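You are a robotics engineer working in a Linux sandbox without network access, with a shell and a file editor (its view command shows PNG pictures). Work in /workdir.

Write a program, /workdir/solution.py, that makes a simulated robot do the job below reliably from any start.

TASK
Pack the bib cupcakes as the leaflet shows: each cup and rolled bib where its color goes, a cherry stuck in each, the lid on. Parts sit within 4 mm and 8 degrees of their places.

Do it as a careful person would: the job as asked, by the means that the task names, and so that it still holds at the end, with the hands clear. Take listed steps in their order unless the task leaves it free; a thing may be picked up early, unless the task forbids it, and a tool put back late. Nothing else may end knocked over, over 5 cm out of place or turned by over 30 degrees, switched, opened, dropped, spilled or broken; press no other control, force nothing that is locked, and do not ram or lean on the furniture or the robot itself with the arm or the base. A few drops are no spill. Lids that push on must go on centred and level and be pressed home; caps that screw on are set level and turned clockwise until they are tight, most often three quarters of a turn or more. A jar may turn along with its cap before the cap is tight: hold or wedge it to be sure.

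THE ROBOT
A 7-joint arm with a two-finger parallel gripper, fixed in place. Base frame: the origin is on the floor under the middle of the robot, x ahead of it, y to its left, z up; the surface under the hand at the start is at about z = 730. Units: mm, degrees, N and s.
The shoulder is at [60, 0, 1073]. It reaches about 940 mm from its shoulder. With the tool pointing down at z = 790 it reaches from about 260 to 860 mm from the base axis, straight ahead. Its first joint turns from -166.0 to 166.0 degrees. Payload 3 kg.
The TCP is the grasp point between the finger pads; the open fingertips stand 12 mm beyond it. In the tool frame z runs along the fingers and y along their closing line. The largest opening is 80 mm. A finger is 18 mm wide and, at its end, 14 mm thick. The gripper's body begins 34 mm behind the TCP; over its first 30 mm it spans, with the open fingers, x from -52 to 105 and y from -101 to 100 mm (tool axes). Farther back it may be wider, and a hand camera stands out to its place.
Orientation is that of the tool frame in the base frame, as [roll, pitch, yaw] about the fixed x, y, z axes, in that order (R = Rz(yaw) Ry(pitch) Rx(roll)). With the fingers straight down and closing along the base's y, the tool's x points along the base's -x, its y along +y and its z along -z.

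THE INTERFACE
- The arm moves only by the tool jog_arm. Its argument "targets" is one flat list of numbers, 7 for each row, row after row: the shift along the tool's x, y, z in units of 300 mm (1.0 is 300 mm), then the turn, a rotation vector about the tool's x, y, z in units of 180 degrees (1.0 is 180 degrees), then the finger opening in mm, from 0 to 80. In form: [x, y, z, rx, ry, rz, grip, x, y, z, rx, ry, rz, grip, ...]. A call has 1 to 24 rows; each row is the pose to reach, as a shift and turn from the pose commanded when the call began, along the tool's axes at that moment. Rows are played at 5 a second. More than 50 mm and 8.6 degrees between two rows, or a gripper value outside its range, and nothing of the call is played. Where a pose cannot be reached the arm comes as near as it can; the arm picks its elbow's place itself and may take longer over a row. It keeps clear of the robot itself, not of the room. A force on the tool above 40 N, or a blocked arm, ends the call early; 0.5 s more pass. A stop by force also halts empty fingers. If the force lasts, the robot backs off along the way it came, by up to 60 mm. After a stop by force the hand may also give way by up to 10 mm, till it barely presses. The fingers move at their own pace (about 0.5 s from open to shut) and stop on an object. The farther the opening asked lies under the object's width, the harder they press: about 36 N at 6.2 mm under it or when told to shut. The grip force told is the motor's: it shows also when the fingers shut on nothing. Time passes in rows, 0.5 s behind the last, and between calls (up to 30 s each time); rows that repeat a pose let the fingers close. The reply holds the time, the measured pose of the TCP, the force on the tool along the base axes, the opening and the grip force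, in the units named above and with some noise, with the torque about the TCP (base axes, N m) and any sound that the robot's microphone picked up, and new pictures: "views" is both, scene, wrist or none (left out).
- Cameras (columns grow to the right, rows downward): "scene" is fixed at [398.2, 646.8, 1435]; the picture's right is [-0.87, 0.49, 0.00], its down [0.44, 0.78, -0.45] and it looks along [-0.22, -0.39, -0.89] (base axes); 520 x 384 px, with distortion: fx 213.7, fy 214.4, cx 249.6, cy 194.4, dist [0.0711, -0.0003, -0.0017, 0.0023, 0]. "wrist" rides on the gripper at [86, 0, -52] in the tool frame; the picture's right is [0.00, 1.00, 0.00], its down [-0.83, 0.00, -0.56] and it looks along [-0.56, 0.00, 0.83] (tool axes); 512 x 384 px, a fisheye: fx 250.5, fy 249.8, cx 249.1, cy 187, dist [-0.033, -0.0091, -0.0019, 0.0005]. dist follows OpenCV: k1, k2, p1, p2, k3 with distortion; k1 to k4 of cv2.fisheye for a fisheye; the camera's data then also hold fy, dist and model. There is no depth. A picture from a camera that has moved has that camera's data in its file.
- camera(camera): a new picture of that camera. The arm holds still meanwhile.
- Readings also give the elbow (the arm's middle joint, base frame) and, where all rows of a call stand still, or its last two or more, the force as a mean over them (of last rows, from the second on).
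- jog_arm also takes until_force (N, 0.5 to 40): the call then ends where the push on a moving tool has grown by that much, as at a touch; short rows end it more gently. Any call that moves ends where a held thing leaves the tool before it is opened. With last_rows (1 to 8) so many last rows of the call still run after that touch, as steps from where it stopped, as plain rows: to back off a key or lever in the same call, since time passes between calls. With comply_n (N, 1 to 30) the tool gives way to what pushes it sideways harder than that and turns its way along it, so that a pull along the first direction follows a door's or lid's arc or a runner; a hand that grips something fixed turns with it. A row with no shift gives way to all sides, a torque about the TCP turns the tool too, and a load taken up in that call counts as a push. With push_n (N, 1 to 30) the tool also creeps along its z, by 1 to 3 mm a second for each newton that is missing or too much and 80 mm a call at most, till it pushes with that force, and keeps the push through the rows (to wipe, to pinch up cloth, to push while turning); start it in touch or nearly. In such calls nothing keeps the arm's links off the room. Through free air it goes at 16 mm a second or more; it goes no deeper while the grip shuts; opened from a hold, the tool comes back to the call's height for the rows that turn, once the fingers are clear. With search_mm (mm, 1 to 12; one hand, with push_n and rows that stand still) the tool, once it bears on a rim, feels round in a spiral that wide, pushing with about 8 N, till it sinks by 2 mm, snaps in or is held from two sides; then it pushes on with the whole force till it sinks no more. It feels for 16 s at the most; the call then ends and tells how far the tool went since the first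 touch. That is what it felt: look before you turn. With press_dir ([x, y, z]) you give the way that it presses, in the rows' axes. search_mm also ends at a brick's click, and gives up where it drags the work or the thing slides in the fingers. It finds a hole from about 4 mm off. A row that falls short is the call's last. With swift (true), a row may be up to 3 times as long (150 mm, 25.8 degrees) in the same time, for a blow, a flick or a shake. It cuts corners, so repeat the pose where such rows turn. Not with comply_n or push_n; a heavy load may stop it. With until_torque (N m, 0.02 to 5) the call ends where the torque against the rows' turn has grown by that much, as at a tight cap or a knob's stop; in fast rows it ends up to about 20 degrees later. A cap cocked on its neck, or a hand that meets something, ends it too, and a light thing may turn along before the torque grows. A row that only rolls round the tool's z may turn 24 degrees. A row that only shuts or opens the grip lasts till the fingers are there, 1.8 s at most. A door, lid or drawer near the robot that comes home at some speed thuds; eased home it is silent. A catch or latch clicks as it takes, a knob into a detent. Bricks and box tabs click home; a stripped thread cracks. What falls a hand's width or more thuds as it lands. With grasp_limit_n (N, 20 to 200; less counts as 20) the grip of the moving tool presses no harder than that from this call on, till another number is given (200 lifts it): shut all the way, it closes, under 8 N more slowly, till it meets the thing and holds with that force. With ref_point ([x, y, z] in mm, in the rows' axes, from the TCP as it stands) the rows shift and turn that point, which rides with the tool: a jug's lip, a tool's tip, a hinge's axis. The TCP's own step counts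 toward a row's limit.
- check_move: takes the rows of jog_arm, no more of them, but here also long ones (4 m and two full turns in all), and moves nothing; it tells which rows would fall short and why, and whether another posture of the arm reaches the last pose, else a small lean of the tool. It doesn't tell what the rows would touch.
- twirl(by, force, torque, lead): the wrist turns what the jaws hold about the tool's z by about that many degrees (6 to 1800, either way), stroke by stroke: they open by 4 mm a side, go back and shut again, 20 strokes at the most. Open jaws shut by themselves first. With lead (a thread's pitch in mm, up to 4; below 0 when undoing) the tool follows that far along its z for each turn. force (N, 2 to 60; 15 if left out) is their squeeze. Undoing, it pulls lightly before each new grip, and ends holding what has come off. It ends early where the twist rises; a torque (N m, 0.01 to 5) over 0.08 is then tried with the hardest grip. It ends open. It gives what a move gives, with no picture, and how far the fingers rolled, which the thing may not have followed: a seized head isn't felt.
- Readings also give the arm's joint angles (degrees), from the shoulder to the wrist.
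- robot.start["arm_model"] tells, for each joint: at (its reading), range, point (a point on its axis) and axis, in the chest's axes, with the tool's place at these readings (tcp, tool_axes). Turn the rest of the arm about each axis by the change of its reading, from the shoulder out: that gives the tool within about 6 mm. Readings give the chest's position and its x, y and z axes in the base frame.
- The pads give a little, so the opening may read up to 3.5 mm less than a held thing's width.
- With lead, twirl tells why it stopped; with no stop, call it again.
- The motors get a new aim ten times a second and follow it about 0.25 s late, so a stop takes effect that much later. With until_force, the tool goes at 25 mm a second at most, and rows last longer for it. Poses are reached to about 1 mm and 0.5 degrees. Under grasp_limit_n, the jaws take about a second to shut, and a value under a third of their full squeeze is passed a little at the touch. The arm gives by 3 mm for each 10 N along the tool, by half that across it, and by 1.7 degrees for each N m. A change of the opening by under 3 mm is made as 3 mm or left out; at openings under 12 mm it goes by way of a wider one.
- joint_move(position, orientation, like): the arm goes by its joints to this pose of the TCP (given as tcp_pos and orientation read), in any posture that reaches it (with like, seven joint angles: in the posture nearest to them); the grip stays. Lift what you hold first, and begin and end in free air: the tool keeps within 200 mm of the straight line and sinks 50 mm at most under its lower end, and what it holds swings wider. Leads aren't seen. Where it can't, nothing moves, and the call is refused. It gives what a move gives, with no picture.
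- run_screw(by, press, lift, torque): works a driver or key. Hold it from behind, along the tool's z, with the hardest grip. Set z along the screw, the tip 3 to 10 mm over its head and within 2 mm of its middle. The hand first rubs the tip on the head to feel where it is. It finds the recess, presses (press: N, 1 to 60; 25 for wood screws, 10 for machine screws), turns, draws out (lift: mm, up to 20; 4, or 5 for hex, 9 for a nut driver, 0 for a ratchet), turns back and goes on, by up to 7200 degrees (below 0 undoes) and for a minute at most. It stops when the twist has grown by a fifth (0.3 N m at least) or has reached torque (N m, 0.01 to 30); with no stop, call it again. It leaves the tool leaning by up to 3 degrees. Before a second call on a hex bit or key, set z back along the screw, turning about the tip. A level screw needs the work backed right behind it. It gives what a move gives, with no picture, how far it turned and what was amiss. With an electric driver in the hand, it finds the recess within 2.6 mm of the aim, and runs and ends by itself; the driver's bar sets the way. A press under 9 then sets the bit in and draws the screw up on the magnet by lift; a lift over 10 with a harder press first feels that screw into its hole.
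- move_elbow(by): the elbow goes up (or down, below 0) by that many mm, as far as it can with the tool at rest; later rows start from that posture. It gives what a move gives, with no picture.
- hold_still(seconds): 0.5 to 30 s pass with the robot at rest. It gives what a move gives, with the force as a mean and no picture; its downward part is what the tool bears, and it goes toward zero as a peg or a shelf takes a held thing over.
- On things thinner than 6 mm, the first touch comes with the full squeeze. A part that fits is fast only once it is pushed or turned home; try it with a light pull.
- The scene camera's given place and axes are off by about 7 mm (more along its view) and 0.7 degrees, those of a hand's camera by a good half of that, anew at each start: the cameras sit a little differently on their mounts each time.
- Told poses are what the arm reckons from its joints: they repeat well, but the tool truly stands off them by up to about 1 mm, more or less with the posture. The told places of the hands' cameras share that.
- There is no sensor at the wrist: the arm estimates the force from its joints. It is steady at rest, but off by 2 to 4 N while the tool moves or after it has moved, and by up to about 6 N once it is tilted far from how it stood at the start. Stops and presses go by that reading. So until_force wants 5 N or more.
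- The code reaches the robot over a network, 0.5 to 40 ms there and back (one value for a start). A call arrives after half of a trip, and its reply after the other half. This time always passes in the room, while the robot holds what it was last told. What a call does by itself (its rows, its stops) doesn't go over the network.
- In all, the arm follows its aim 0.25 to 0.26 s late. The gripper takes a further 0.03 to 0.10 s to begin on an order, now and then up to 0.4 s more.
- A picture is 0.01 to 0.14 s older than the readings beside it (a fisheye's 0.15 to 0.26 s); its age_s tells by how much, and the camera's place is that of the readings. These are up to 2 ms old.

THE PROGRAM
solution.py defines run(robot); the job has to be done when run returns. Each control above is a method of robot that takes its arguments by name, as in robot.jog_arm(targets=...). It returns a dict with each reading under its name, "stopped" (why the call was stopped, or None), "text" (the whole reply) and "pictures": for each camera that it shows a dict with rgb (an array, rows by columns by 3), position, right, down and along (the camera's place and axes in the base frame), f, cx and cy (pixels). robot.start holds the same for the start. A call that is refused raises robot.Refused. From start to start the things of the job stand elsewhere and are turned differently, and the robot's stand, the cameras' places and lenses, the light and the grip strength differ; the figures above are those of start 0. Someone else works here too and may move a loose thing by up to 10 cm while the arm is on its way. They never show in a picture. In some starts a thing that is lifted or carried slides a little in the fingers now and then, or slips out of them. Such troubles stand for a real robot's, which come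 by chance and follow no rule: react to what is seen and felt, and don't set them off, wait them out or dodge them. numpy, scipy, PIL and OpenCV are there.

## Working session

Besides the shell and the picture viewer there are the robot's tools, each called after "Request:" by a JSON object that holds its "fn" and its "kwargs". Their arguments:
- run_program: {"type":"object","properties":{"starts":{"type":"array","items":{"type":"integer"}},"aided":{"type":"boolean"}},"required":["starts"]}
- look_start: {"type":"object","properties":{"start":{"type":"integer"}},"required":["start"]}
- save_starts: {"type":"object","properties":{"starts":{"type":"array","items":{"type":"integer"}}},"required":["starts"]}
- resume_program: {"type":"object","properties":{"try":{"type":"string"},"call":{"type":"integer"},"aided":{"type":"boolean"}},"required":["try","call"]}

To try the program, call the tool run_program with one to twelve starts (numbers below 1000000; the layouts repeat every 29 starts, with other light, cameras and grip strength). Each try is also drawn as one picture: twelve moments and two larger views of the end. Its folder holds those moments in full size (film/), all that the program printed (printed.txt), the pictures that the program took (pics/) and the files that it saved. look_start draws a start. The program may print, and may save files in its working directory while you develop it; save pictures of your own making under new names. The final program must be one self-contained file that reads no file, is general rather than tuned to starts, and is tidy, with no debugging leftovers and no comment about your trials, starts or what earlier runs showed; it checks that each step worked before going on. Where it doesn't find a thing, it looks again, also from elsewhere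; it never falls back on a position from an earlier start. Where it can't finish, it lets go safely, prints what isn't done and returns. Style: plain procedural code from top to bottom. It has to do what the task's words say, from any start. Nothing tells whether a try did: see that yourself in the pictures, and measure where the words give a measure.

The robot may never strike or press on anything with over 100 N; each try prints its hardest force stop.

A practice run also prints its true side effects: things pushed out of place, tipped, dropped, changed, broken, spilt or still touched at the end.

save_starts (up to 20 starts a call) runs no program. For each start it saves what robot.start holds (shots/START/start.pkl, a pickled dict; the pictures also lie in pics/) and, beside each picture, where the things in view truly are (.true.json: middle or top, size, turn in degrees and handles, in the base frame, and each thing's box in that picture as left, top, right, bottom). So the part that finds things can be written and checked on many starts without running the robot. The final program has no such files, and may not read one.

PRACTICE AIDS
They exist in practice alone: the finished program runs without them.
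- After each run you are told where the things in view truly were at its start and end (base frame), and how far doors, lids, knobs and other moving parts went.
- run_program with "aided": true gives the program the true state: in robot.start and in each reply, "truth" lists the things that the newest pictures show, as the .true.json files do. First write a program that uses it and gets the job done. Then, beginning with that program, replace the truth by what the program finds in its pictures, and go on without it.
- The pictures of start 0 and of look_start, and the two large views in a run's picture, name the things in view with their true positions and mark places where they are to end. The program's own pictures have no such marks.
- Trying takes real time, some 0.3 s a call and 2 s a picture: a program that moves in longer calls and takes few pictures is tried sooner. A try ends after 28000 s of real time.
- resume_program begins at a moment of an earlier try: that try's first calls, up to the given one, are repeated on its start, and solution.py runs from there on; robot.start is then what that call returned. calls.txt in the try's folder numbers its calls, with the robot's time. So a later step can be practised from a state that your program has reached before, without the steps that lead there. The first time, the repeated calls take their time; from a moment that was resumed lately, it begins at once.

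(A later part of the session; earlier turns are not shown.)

View /workdir/dev/m_scene0.png

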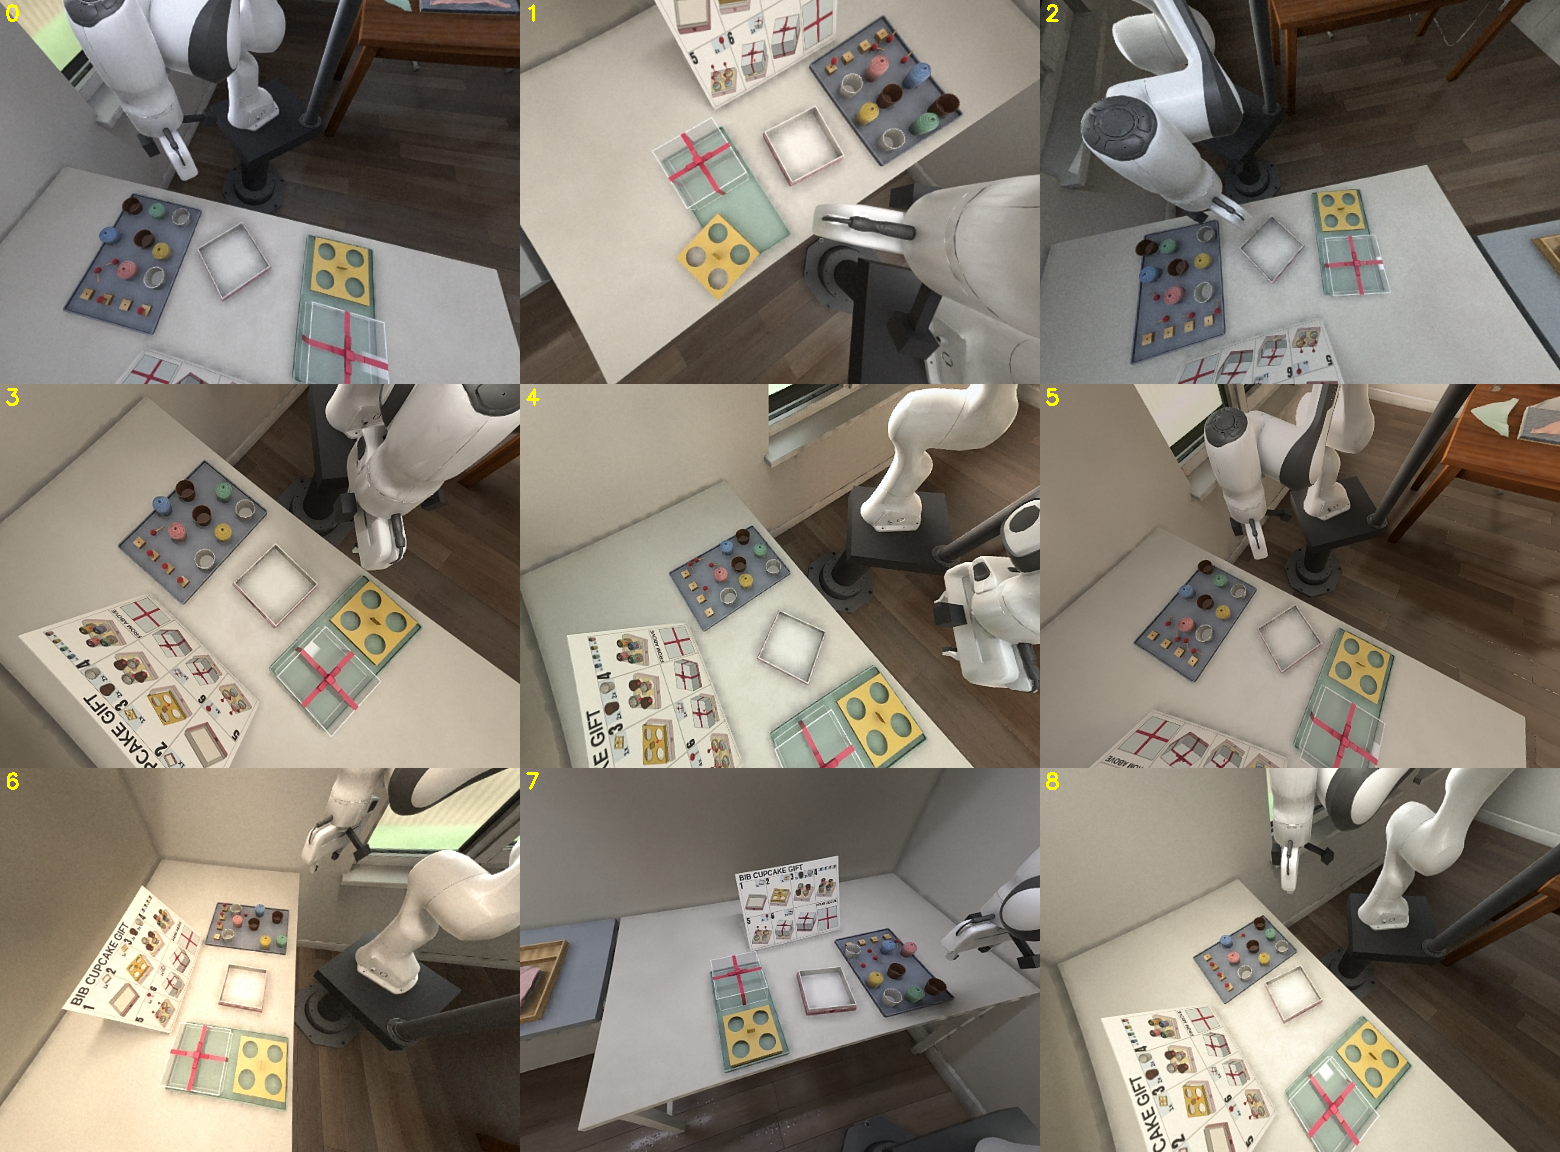

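View /workdir/dev/m_wrist0.png

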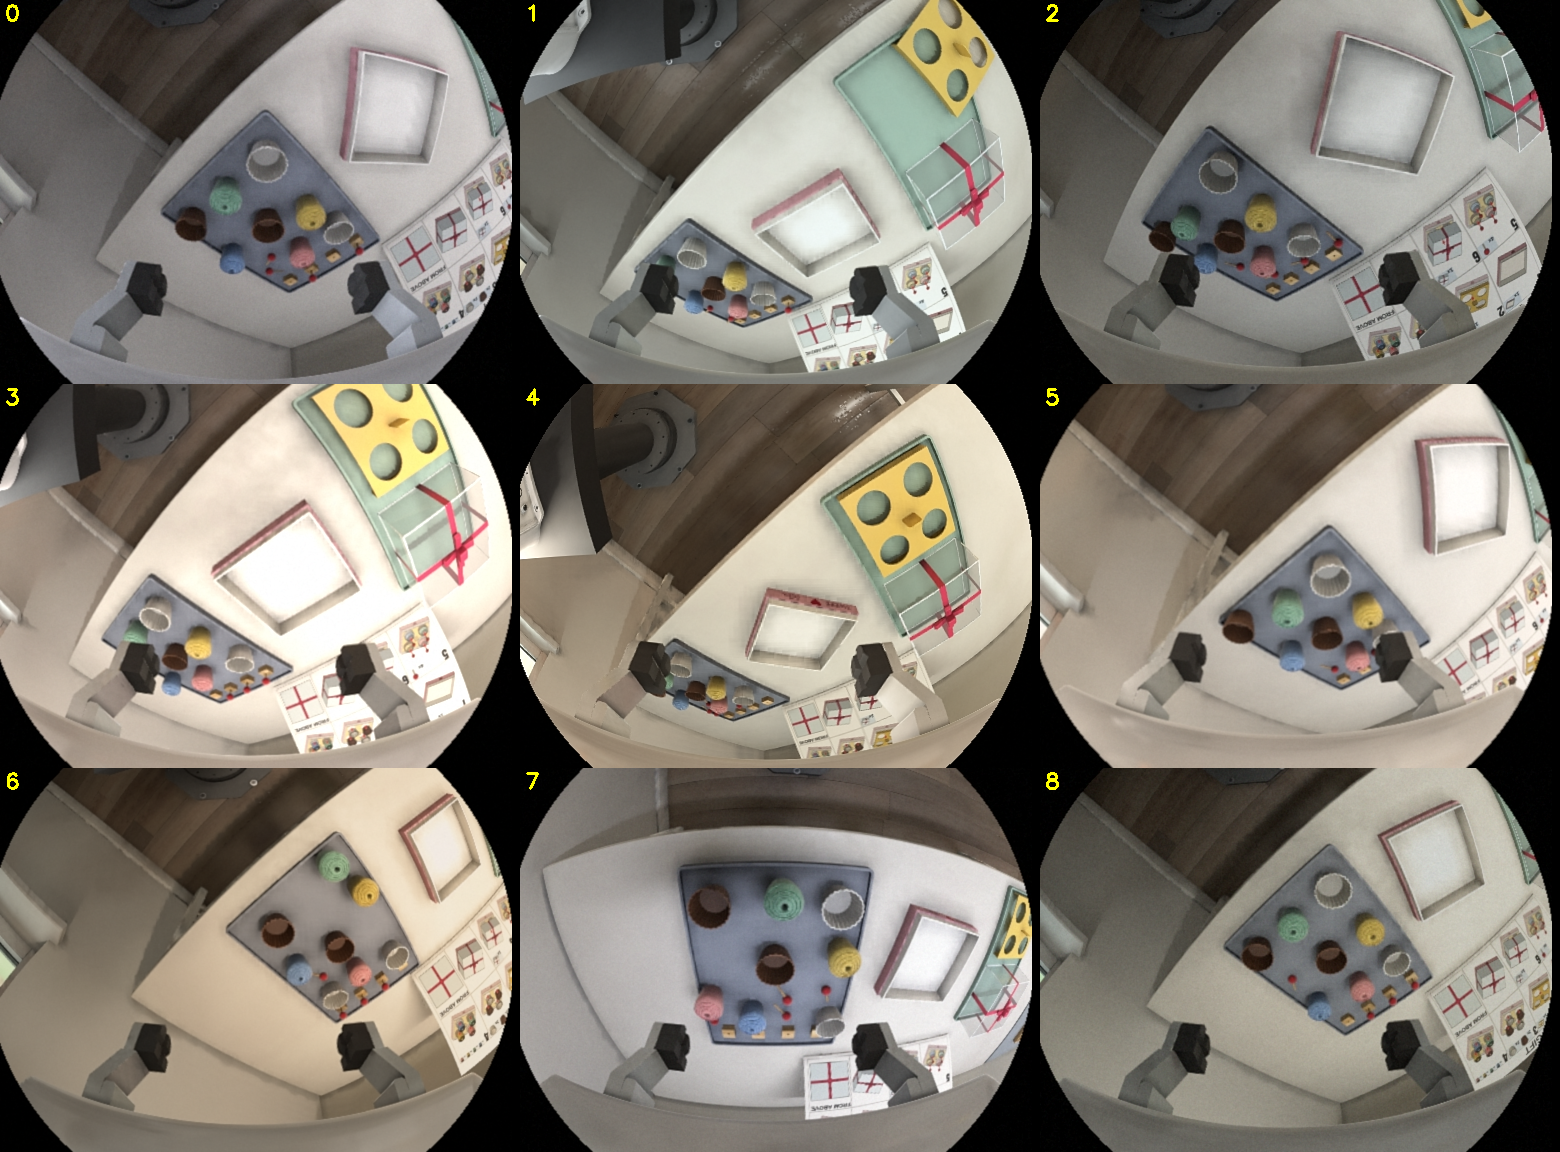

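View /workdir/dev/m_scene1.png

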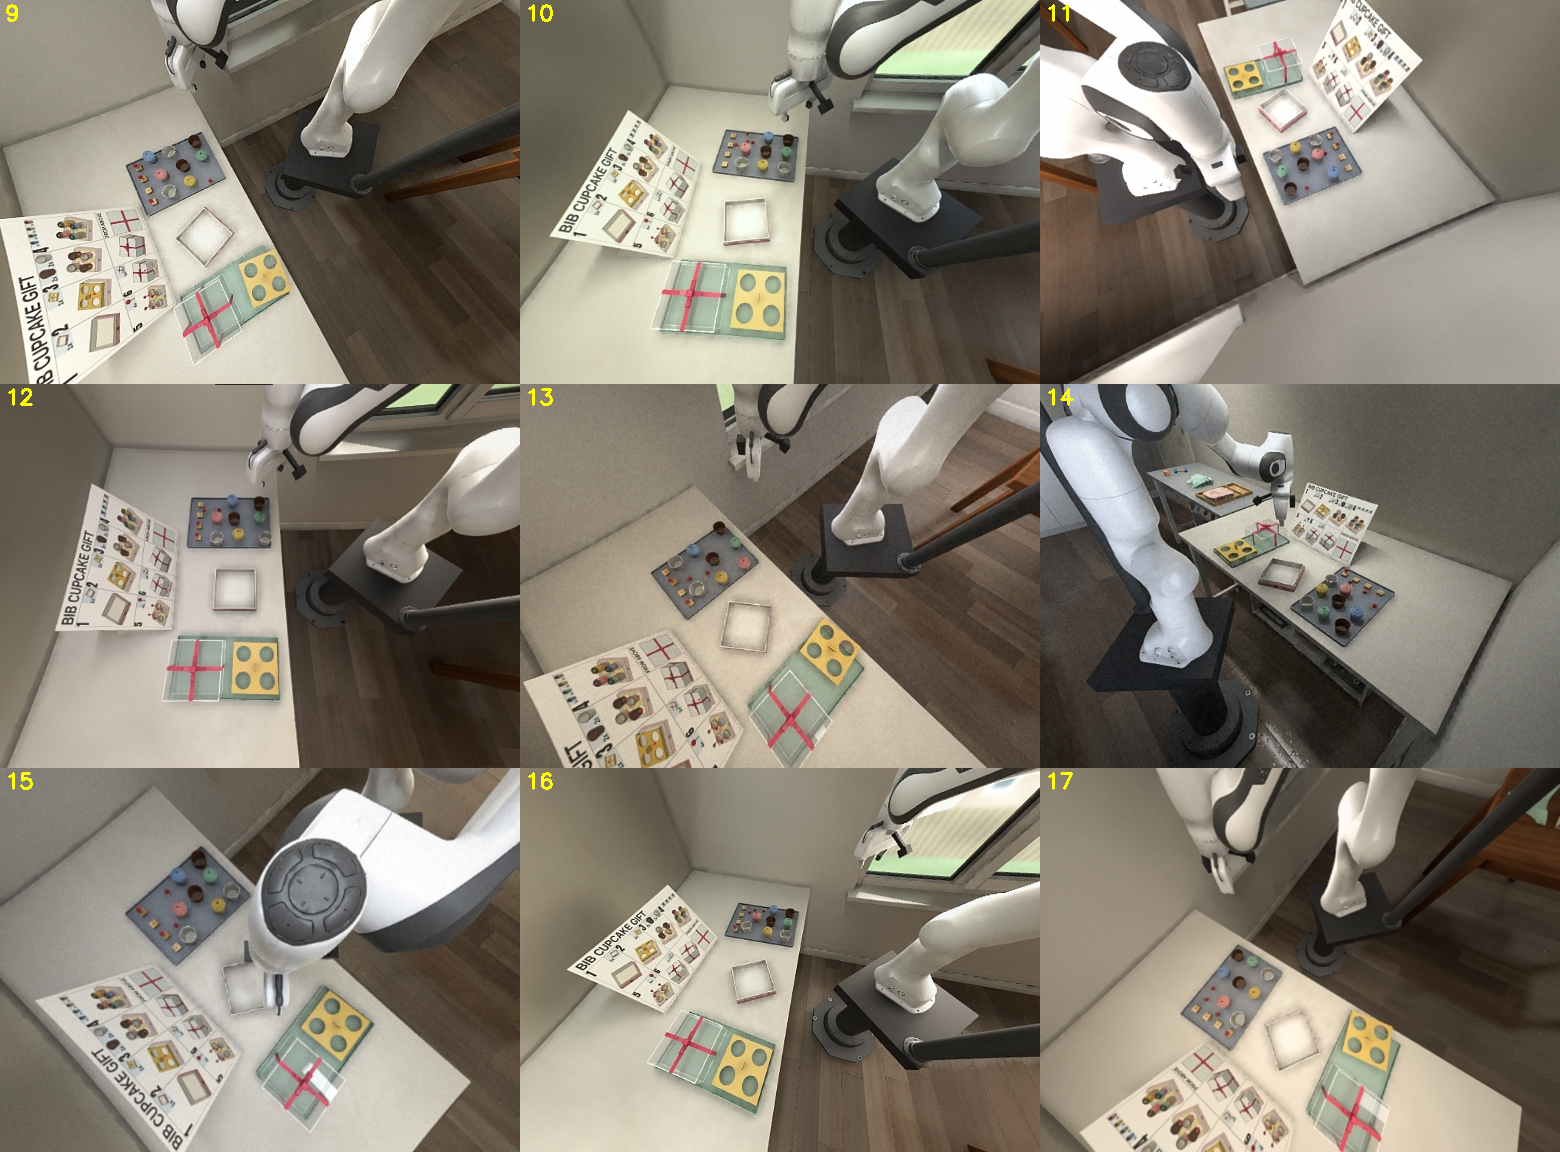

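View /workdir/dev/m_scene2.png

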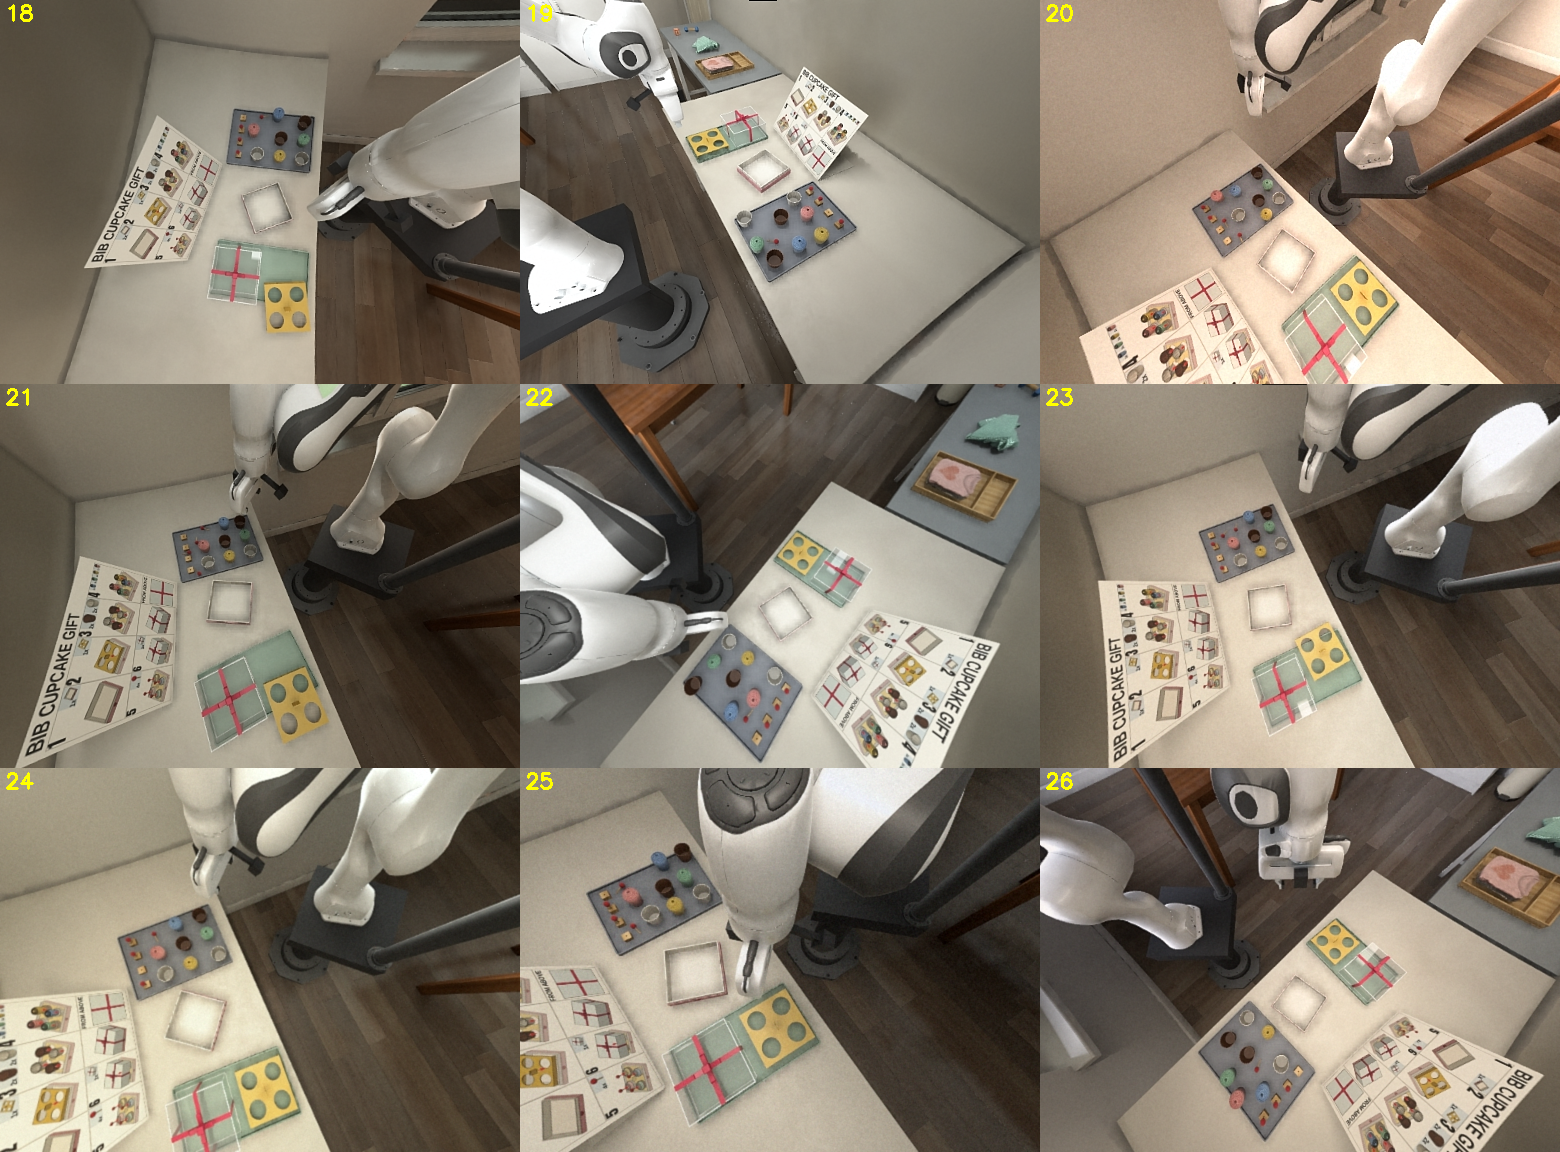

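```bash
cd /workdir; cat > dev/base.py <<'E'
import numpy as np, cv2
from scipy.spatial.transform import Rotation as Rot
CAM_P=np.array([86.,0,-52])
CAM_R=np.array([[0,1,0],[-.8274,0,-.5616],[-.5616,0,.8274]]).T
S={}
def pose_of(r):
    return np.array(r['tcp_pos'],float), Rot.from_euler('xyz',r['orientation'],degrees=True).as_matrix()
def down(az,tilt=0):
    # az: heading the camera looks to; tilt: fingers lean forward
    return (Rot.from_euler('z',az,degrees=True)*Rot.from_euler('y',-tilt,degrees=True)).as_matrix()@np.diag([-1.,1,-1])
def init(robot):
    S['p'],S['R']=pose_of(robot.start); S['g']=robot.start['gripper_width']; S['r']=robot.start
def go(robot,p,R=None,g=None,step=45,**kw):
    p=np.array(p,float); R=S['R'] if R is None else R; g=S['g'] if g is None else g
    while True:
        d=S['R'].T@(p-S['p']); w=Rot.from_matrix(S['R'].T@R).as_rotvec(degrees=True)
        n=int(max(1,np.ceil(np.linalg.norm(d)/step),np.ceil(np.linalg.norm(w)/8)))
        m=min(n,24); rows=[]
        for i in range(1,m+1): rows+=list(d*i/n/300)+list(w*i/n/180)+[g]
        r=robot.jog_arm(targets=[float(x) for x in rows],**kw)
        S['p']=S['p']+S['R']@d*m/n; S['R']=S['R']@Rot.from_rotvec(w*m/n,degrees=True).as_matrix(); S['g']=g; S['r']=r
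        if r['stopped']:
            print('stopped',r['text']); S['p'],S['R']=pose_of(r); return r
        if m==n: return r
def view(robot,pt,dist,az,tilt):
    R=down(az,tilt); along=R@CAM_R[:,2]
    p=np.array(pt)-along*dist-R@CAM_P
    r=go(robot,p,R); print('view',np.round(p),r['tcp_pos'],r['orientation'],r['joint angles'])
    return robot.camera(camera='wrist')
E
cat dev/base.py > solution.py; cat >> solution.py <<'E'
def run(robot):
    init(robot)
    T=robot.start['truth']
    print(T)
    L=[t for t in T if 'leaflet' in t['name']][0]
    c=np.array(L['centre']); az=L['yaw']+90
    f=np.array([np.cos(np.radians(az)),np.sin(np.radians(az)),0]); l=np.array([-f[1],f[0],0])
    up=f*.5+np.array([0,0,.866])
    go(robot,S['p']+[0,0,60])
    r=view(robot,c-f*20,300,az,26); print(r['text']); print(r.keys())
    for u in(40,-70):
        for s in(150,50,-50,-150):
            view(robot,c-f*20+l*s*(1 if u>0 else -1)+up*u,175,az,20)
    go(robot,S['p']-f*100+[0,0,100])
    for n in('cupcake box','card insert','clear lid'):
        t=[t for t in T if t['name']==n][0]
        c=np.array(t['centre']); a=np.degrees(np.arctan2(c[1],c[0]))
        view(robot,c,260,a,-20)
        view(robot,c,220,a,5)
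        go(robot,S['p']+[0,0,100])
E
```

```text
(no output)
```

Request:
{"fn": "run_program", "kwargs": {"starts": [14], "aided": true}}

```text
start 14: the program ran to its end; ended at 31 s after 35 calls; force stops 0; side effects: none; picture: runs/004_start14/film.png
truly, at the start (base frame, mm): cupcake box middle [364.0, 362.0, 748.0], turned -19.0 degrees; card insert middle [121.0, 555.0, 759.0], turned -50.0 degrees; clear lid middle [268.0, 679.0, 783.0], turned -50.0 degrees; baking cup middle [465.0, 165.0, 754.0], turned -44.0 degrees; rolled bib middle [628.0, 231.0, 763.0], turned -137.0 degrees; felt cherry pick middle [653.0, 360.0, 757.0], turned -45.0 degrees; baking cup middle [584.0, 49.0, 754.0], turned -44.0 degrees; rolled bib middle [531.0, 232.0, 763.0], turned 26.0 degrees; felt cherry pick middle [725.0, 247.0, 741.0], turned -77.0 degrees; baking cup middle [590.0, 174.0, 754.0], turned -44.0 degrees; rolled bib middle [525.0, 107.0, 763.0], turned 96.0 degrees; felt cherry pick middle [721.0, 164.0, 741.0], turned 101.0 degrees; baking cup middle [579.0, 300.0, 754.0], turned -58.0 degrees; rolled bib middle [645.0, 102.0, 763.0], turned 175.0 degrees; felt cherry pick middle [667.0, 295.0, 741.0], turned -171.0 degrees; bib cupcake leaflet middle [603.0, 646.0, 863.0], turned -46.0 degrees
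truly, at the end (base frame, mm): cupcake box middle [364.0, 362.0, 748.0], turned -19.0 degrees; card insert middle [121.0, 555.0, 759.0], turned -50.0 degrees; clear lid middle [268.0, 679.0, 783.0], turned -50.0 degrees; baking cup middle [465.0, 165.0, 754.0], turned -44.0 degrees; rolled bib middle [628.0, 231.0, 763.0], turned -137.0 degrees; baking cup middle [584.0, 49.0, 754.0], turned -44.0 degrees; rolled bib middle [531.0, 232.0, 763.0], turned 26.0 degrees; felt cherry pick middle [725.0, 247.0, 741.0], turned -77.0 degrees; baking cup middle [590.0, 174.0, 754.0], turned -44.0 degrees; rolled bib middle [525.0, 107.0, 763.0], turned 96.0 degrees; felt cherry pick middle [721.0, 164.0, 741.0], turned 101.0 degrees; baking cup middle [579.0, 300.0, 754.0], turned -58.0 degrees; rolled bib middle [645.0, 102.0, 763.0], turned 175.0 degrees; lid tray middle [196.0, 619.0, 736.0], turned -50.0 degrees; bib cupcake leaflet middle [603.0, 646.0, 863.0], turned -46.0 degrees
 [48.0, 47.0, 56.0], 'yaw': 96.0, 'tilt': 0, 'foot_top_z': [735.0, 791.0]}, {'name': 'felt cherry pick', 'centre': [721.0, 164.0, 741.0], 'size': [18.0, 17.0, 43.0], 'yaw': 101.0, 'tilt': 78, 'foot_top_z': [728.0, 754.0]}, {'name': 'baking cup', 'centre': [579.0, 300.0, 754.0], 'size': [56.0, 56.0, 38.0], 'yaw': -58.0, 'tilt': 0, 'foot_top_z': [735.0, 773.0]}, {'name': 'rolled bib', 'centre': [645.0, 102.0, 763.0], 'size': [48.0, 47.0, 56.0], 'yaw': 175.0, 'tilt': 0, 'foot_top_z': [735.0, 791.0]}, {'name': 'felt cherry pick', 'centre': [667.0, 295.0, 741.0], 'size': [18.0, 17.0, 43.0], 'yaw': -171.0, 'tilt': 78, 'foot_top_z': [728.0, 754.0]}, {'name': 'bib cupcake leaflet', 'centre': [603.0, 646.0, 863.0], 'size': [420.0, 193.0, 265.0], 'yaw': -46.0, 'tilt': 0, 'foot_top_z': [730.0, 995.0]}]
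view [ 473.  521. 1003.] [473.0, 521.1, 1003.7] [-179.8, 26.0, -135.8] [49.0, 14.9, 2.5, 118.5, -11.0, 21.0, 16.4]
taken
dict_keys(['stopped', 'text', 'taken', 'truth', 'pictures'])
view [468. 724. 981.] [467.2, 724.0, 980.2] [179.8, 19.9, -136.3] [59.0, 49.4, 4.1, 62.9, -11.6, 49.1, 23.5]
view [537. 652. 981.] [536.5, 652.1, 980.8] [179.7, 20.1, -136.1] [50.5, 43.1, 5.2, 74.3, -9.6, 43.2, 15.7]
view [607. 580. 981.] [605.9, 580.7, 980.3] [179.8, 20.1, -136.2] [42.2, 40.7, 6.2, 78.6, -7.2, 41.0, 6.9]
view [676. 508. 981.] [675.3, 508.3, 980.9] [179.8, 20.1, -136.2] [35.3, 40.9, 5.4, 78.2, -2.4, 41.1, -3.5]
view [637. 470. 885.] [636.1, 470.0, 885.0] [179.8, 20.2, -136.2] [34.1, 39.1, 5.4, 96.8, -2.8, 24.1, -3.7]
view [567. 542. 885.] [567.1, 541.8, 884.7] [-180.0, 20.1, -136.3] [44.6, 38.8, 2.5, 97.2, -5.8, 24.1, 7.4]
view [498. 614. 885.] [498.1, 613.2, 885.6] [179.8, 20.1, -136.2] [54.3, 40.6, 0.3, 93.6, -8.3, 26.3, 17.4]
view [428. 686. 885.] [427.9, 685.6, 885.8] [179.9, 20.0, -136.1] [63.3, 44.9, -1.3, 85.4, -10.2, 31.0, 26.5]
view [364. 362. 922.] [363.0, 361.8, 922.3] [179.7, -19.6, -135.1] [49.8, 9.8, -0.4, 127.0, 2.1, 62.7, 3.3]
view [329. 328. 874.] [329.6, 327.7, 874.5] [-179.9, 4.8, -135.3] [50.3, 0.5, 0.2, 155.0, -1.7, 19.7, 7.4]
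view [121. 554. 933.] [121.1, 554.3, 932.5] [179.9, -20.0, -102.2] [69.6, 22.7, 14.9, 107.0, -3.6, 70.9, 8.3]
view [111. 507. 885.] [110.3, 506.8, 885.0] [179.8, 4.9, -102.3] [68.7, 10.2, 15.1, 139.1, -6.7, 26.3, 11.6]
view [268. 678. 957.] [267.5, 678.3, 957.5] [179.9, -20.0, -111.3] [68.7, 54.4, 7.9, 49.2, -4.4, 96.6, 6.0]
view [250. 634. 909.] [250.5, 633.0, 909.7] [179.8, 5.3, -111.7] [65.6, 28.1, 8.4, 105.9, -6.3, 41.2, 9.1]
```

```bash
cd /workdir; ls runs/004_start14 runs/004_start14/pics; cat runs/004_start14/calls.txt | head; cat > dev/mm.py <<'E'
import sys,cv2,numpy as np
# usage: mm.py out cols scale rot180 files...
out,cols,sc,rot=sys.argv[1],int(sys.argv[2]),float(sys.argv[3]),int(sys.argv[4])
ims=[]
for f in sys.argv[5:]:
    im=cv2.imread(f)
    if rot: im=im[::-1,::-1].copy()
    im=cv2.resize(im,None,fx=sc,fy=sc,interpolation=cv2.INTER_CUBIC)
    cv2.putText(im,f.split('/')[-1][:-4],(3,14),0,.5,(0,255,255),1)
    ims.append(im)
H=max(i.shape[0] for i in ims);W=max(i.shape[1] for i in ims)
ims=[cv2.copyMakeBorder(i,0,H-i.shape[0],0,W-i.shape[1],0) for i in ims]
while len(ims)%cols: ims.append(np.zeros_like(ims[0]))
cv2.imwrite(out,np.vstack([np.hstack(ims[i:i+cols]) for i in range(0,len(ims),cols)]))
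E
F=($(ls runs/004_start14/pics/*wrist.png)); echo ${F[@]}; python3 dev/mm.py dev/a.png 1 3 1 ${F[1]}; python3 dev/mm.py dev/b.png 2 1.8 1 ${F[@]:2:4}; python3 dev/mm.py dev/c.png 2 1.8 1 ${F[@]:6:4};python3 dev/mm.py dev/d.png 2 1.5 1 ${F[@]:10:6}
```

```text
runs/004_start14:
calls.txt
film
film.png
pics
printed.txt
solution.py

runs/004_start14/pics:
000_scene.json
000_scene.png
000_wrist.json
000_wrist.png
003_wrist.json
003_wrist.png
005_wrist.json
005_wrist.png
008_wrist.json
008_wrist.png
010_wrist.json
010_wrist.png
012_wrist.json
012_wrist.png
014_wrist.json
014_wrist.png
017_wrist.json
017_wrist.png
019_wrist.json
019_wrist.png
021_wrist.json
021_wrist.png
025_wrist.json
025_wrist.png
027_wrist.json
027_wrist.png
031_wrist.json
031_wrist.png
033_wrist.json
033_wrist.png
037_wrist.json
037_wrist.png
039_wrist.json
039_wrist.png
1 0.9 s jog_arm
2 2.9 s jog_arm
3 2.9 s camera
4 4.5 s jog_arm
5 4.5 s camera
6 5.7 s jog_arm
7 5.7 s camera
8 7.6 s jog_arm
9 7.6 s camera
10 8.9 s jog_arm
runs/004_start14/pics/000_wrist.png runs/004_start14/pics/003_wrist.png runs/004_start14/pics/005_wrist.png runs/004_start14/pics/008_wrist.png runs/004_start14/pics/010_wrist.png runs/004_start14/pics/012_wrist.png runs/004_start14/pics/014_wrist.png runs/004_start14/pics/017_wrist.png runs/004_start14/pics/019_wrist.png runs/004_start14/pics/021_wrist.png runs/004_start14/pics/025_wrist.png runs/004_start14/pics/027_wrist.png runs/004_start14/pics/031_wrist.png runs/004_start14/pics/033_wrist.png runs/004_start14/pics/037_wrist.png runs/004_start14/pics/039_wrist.png
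```

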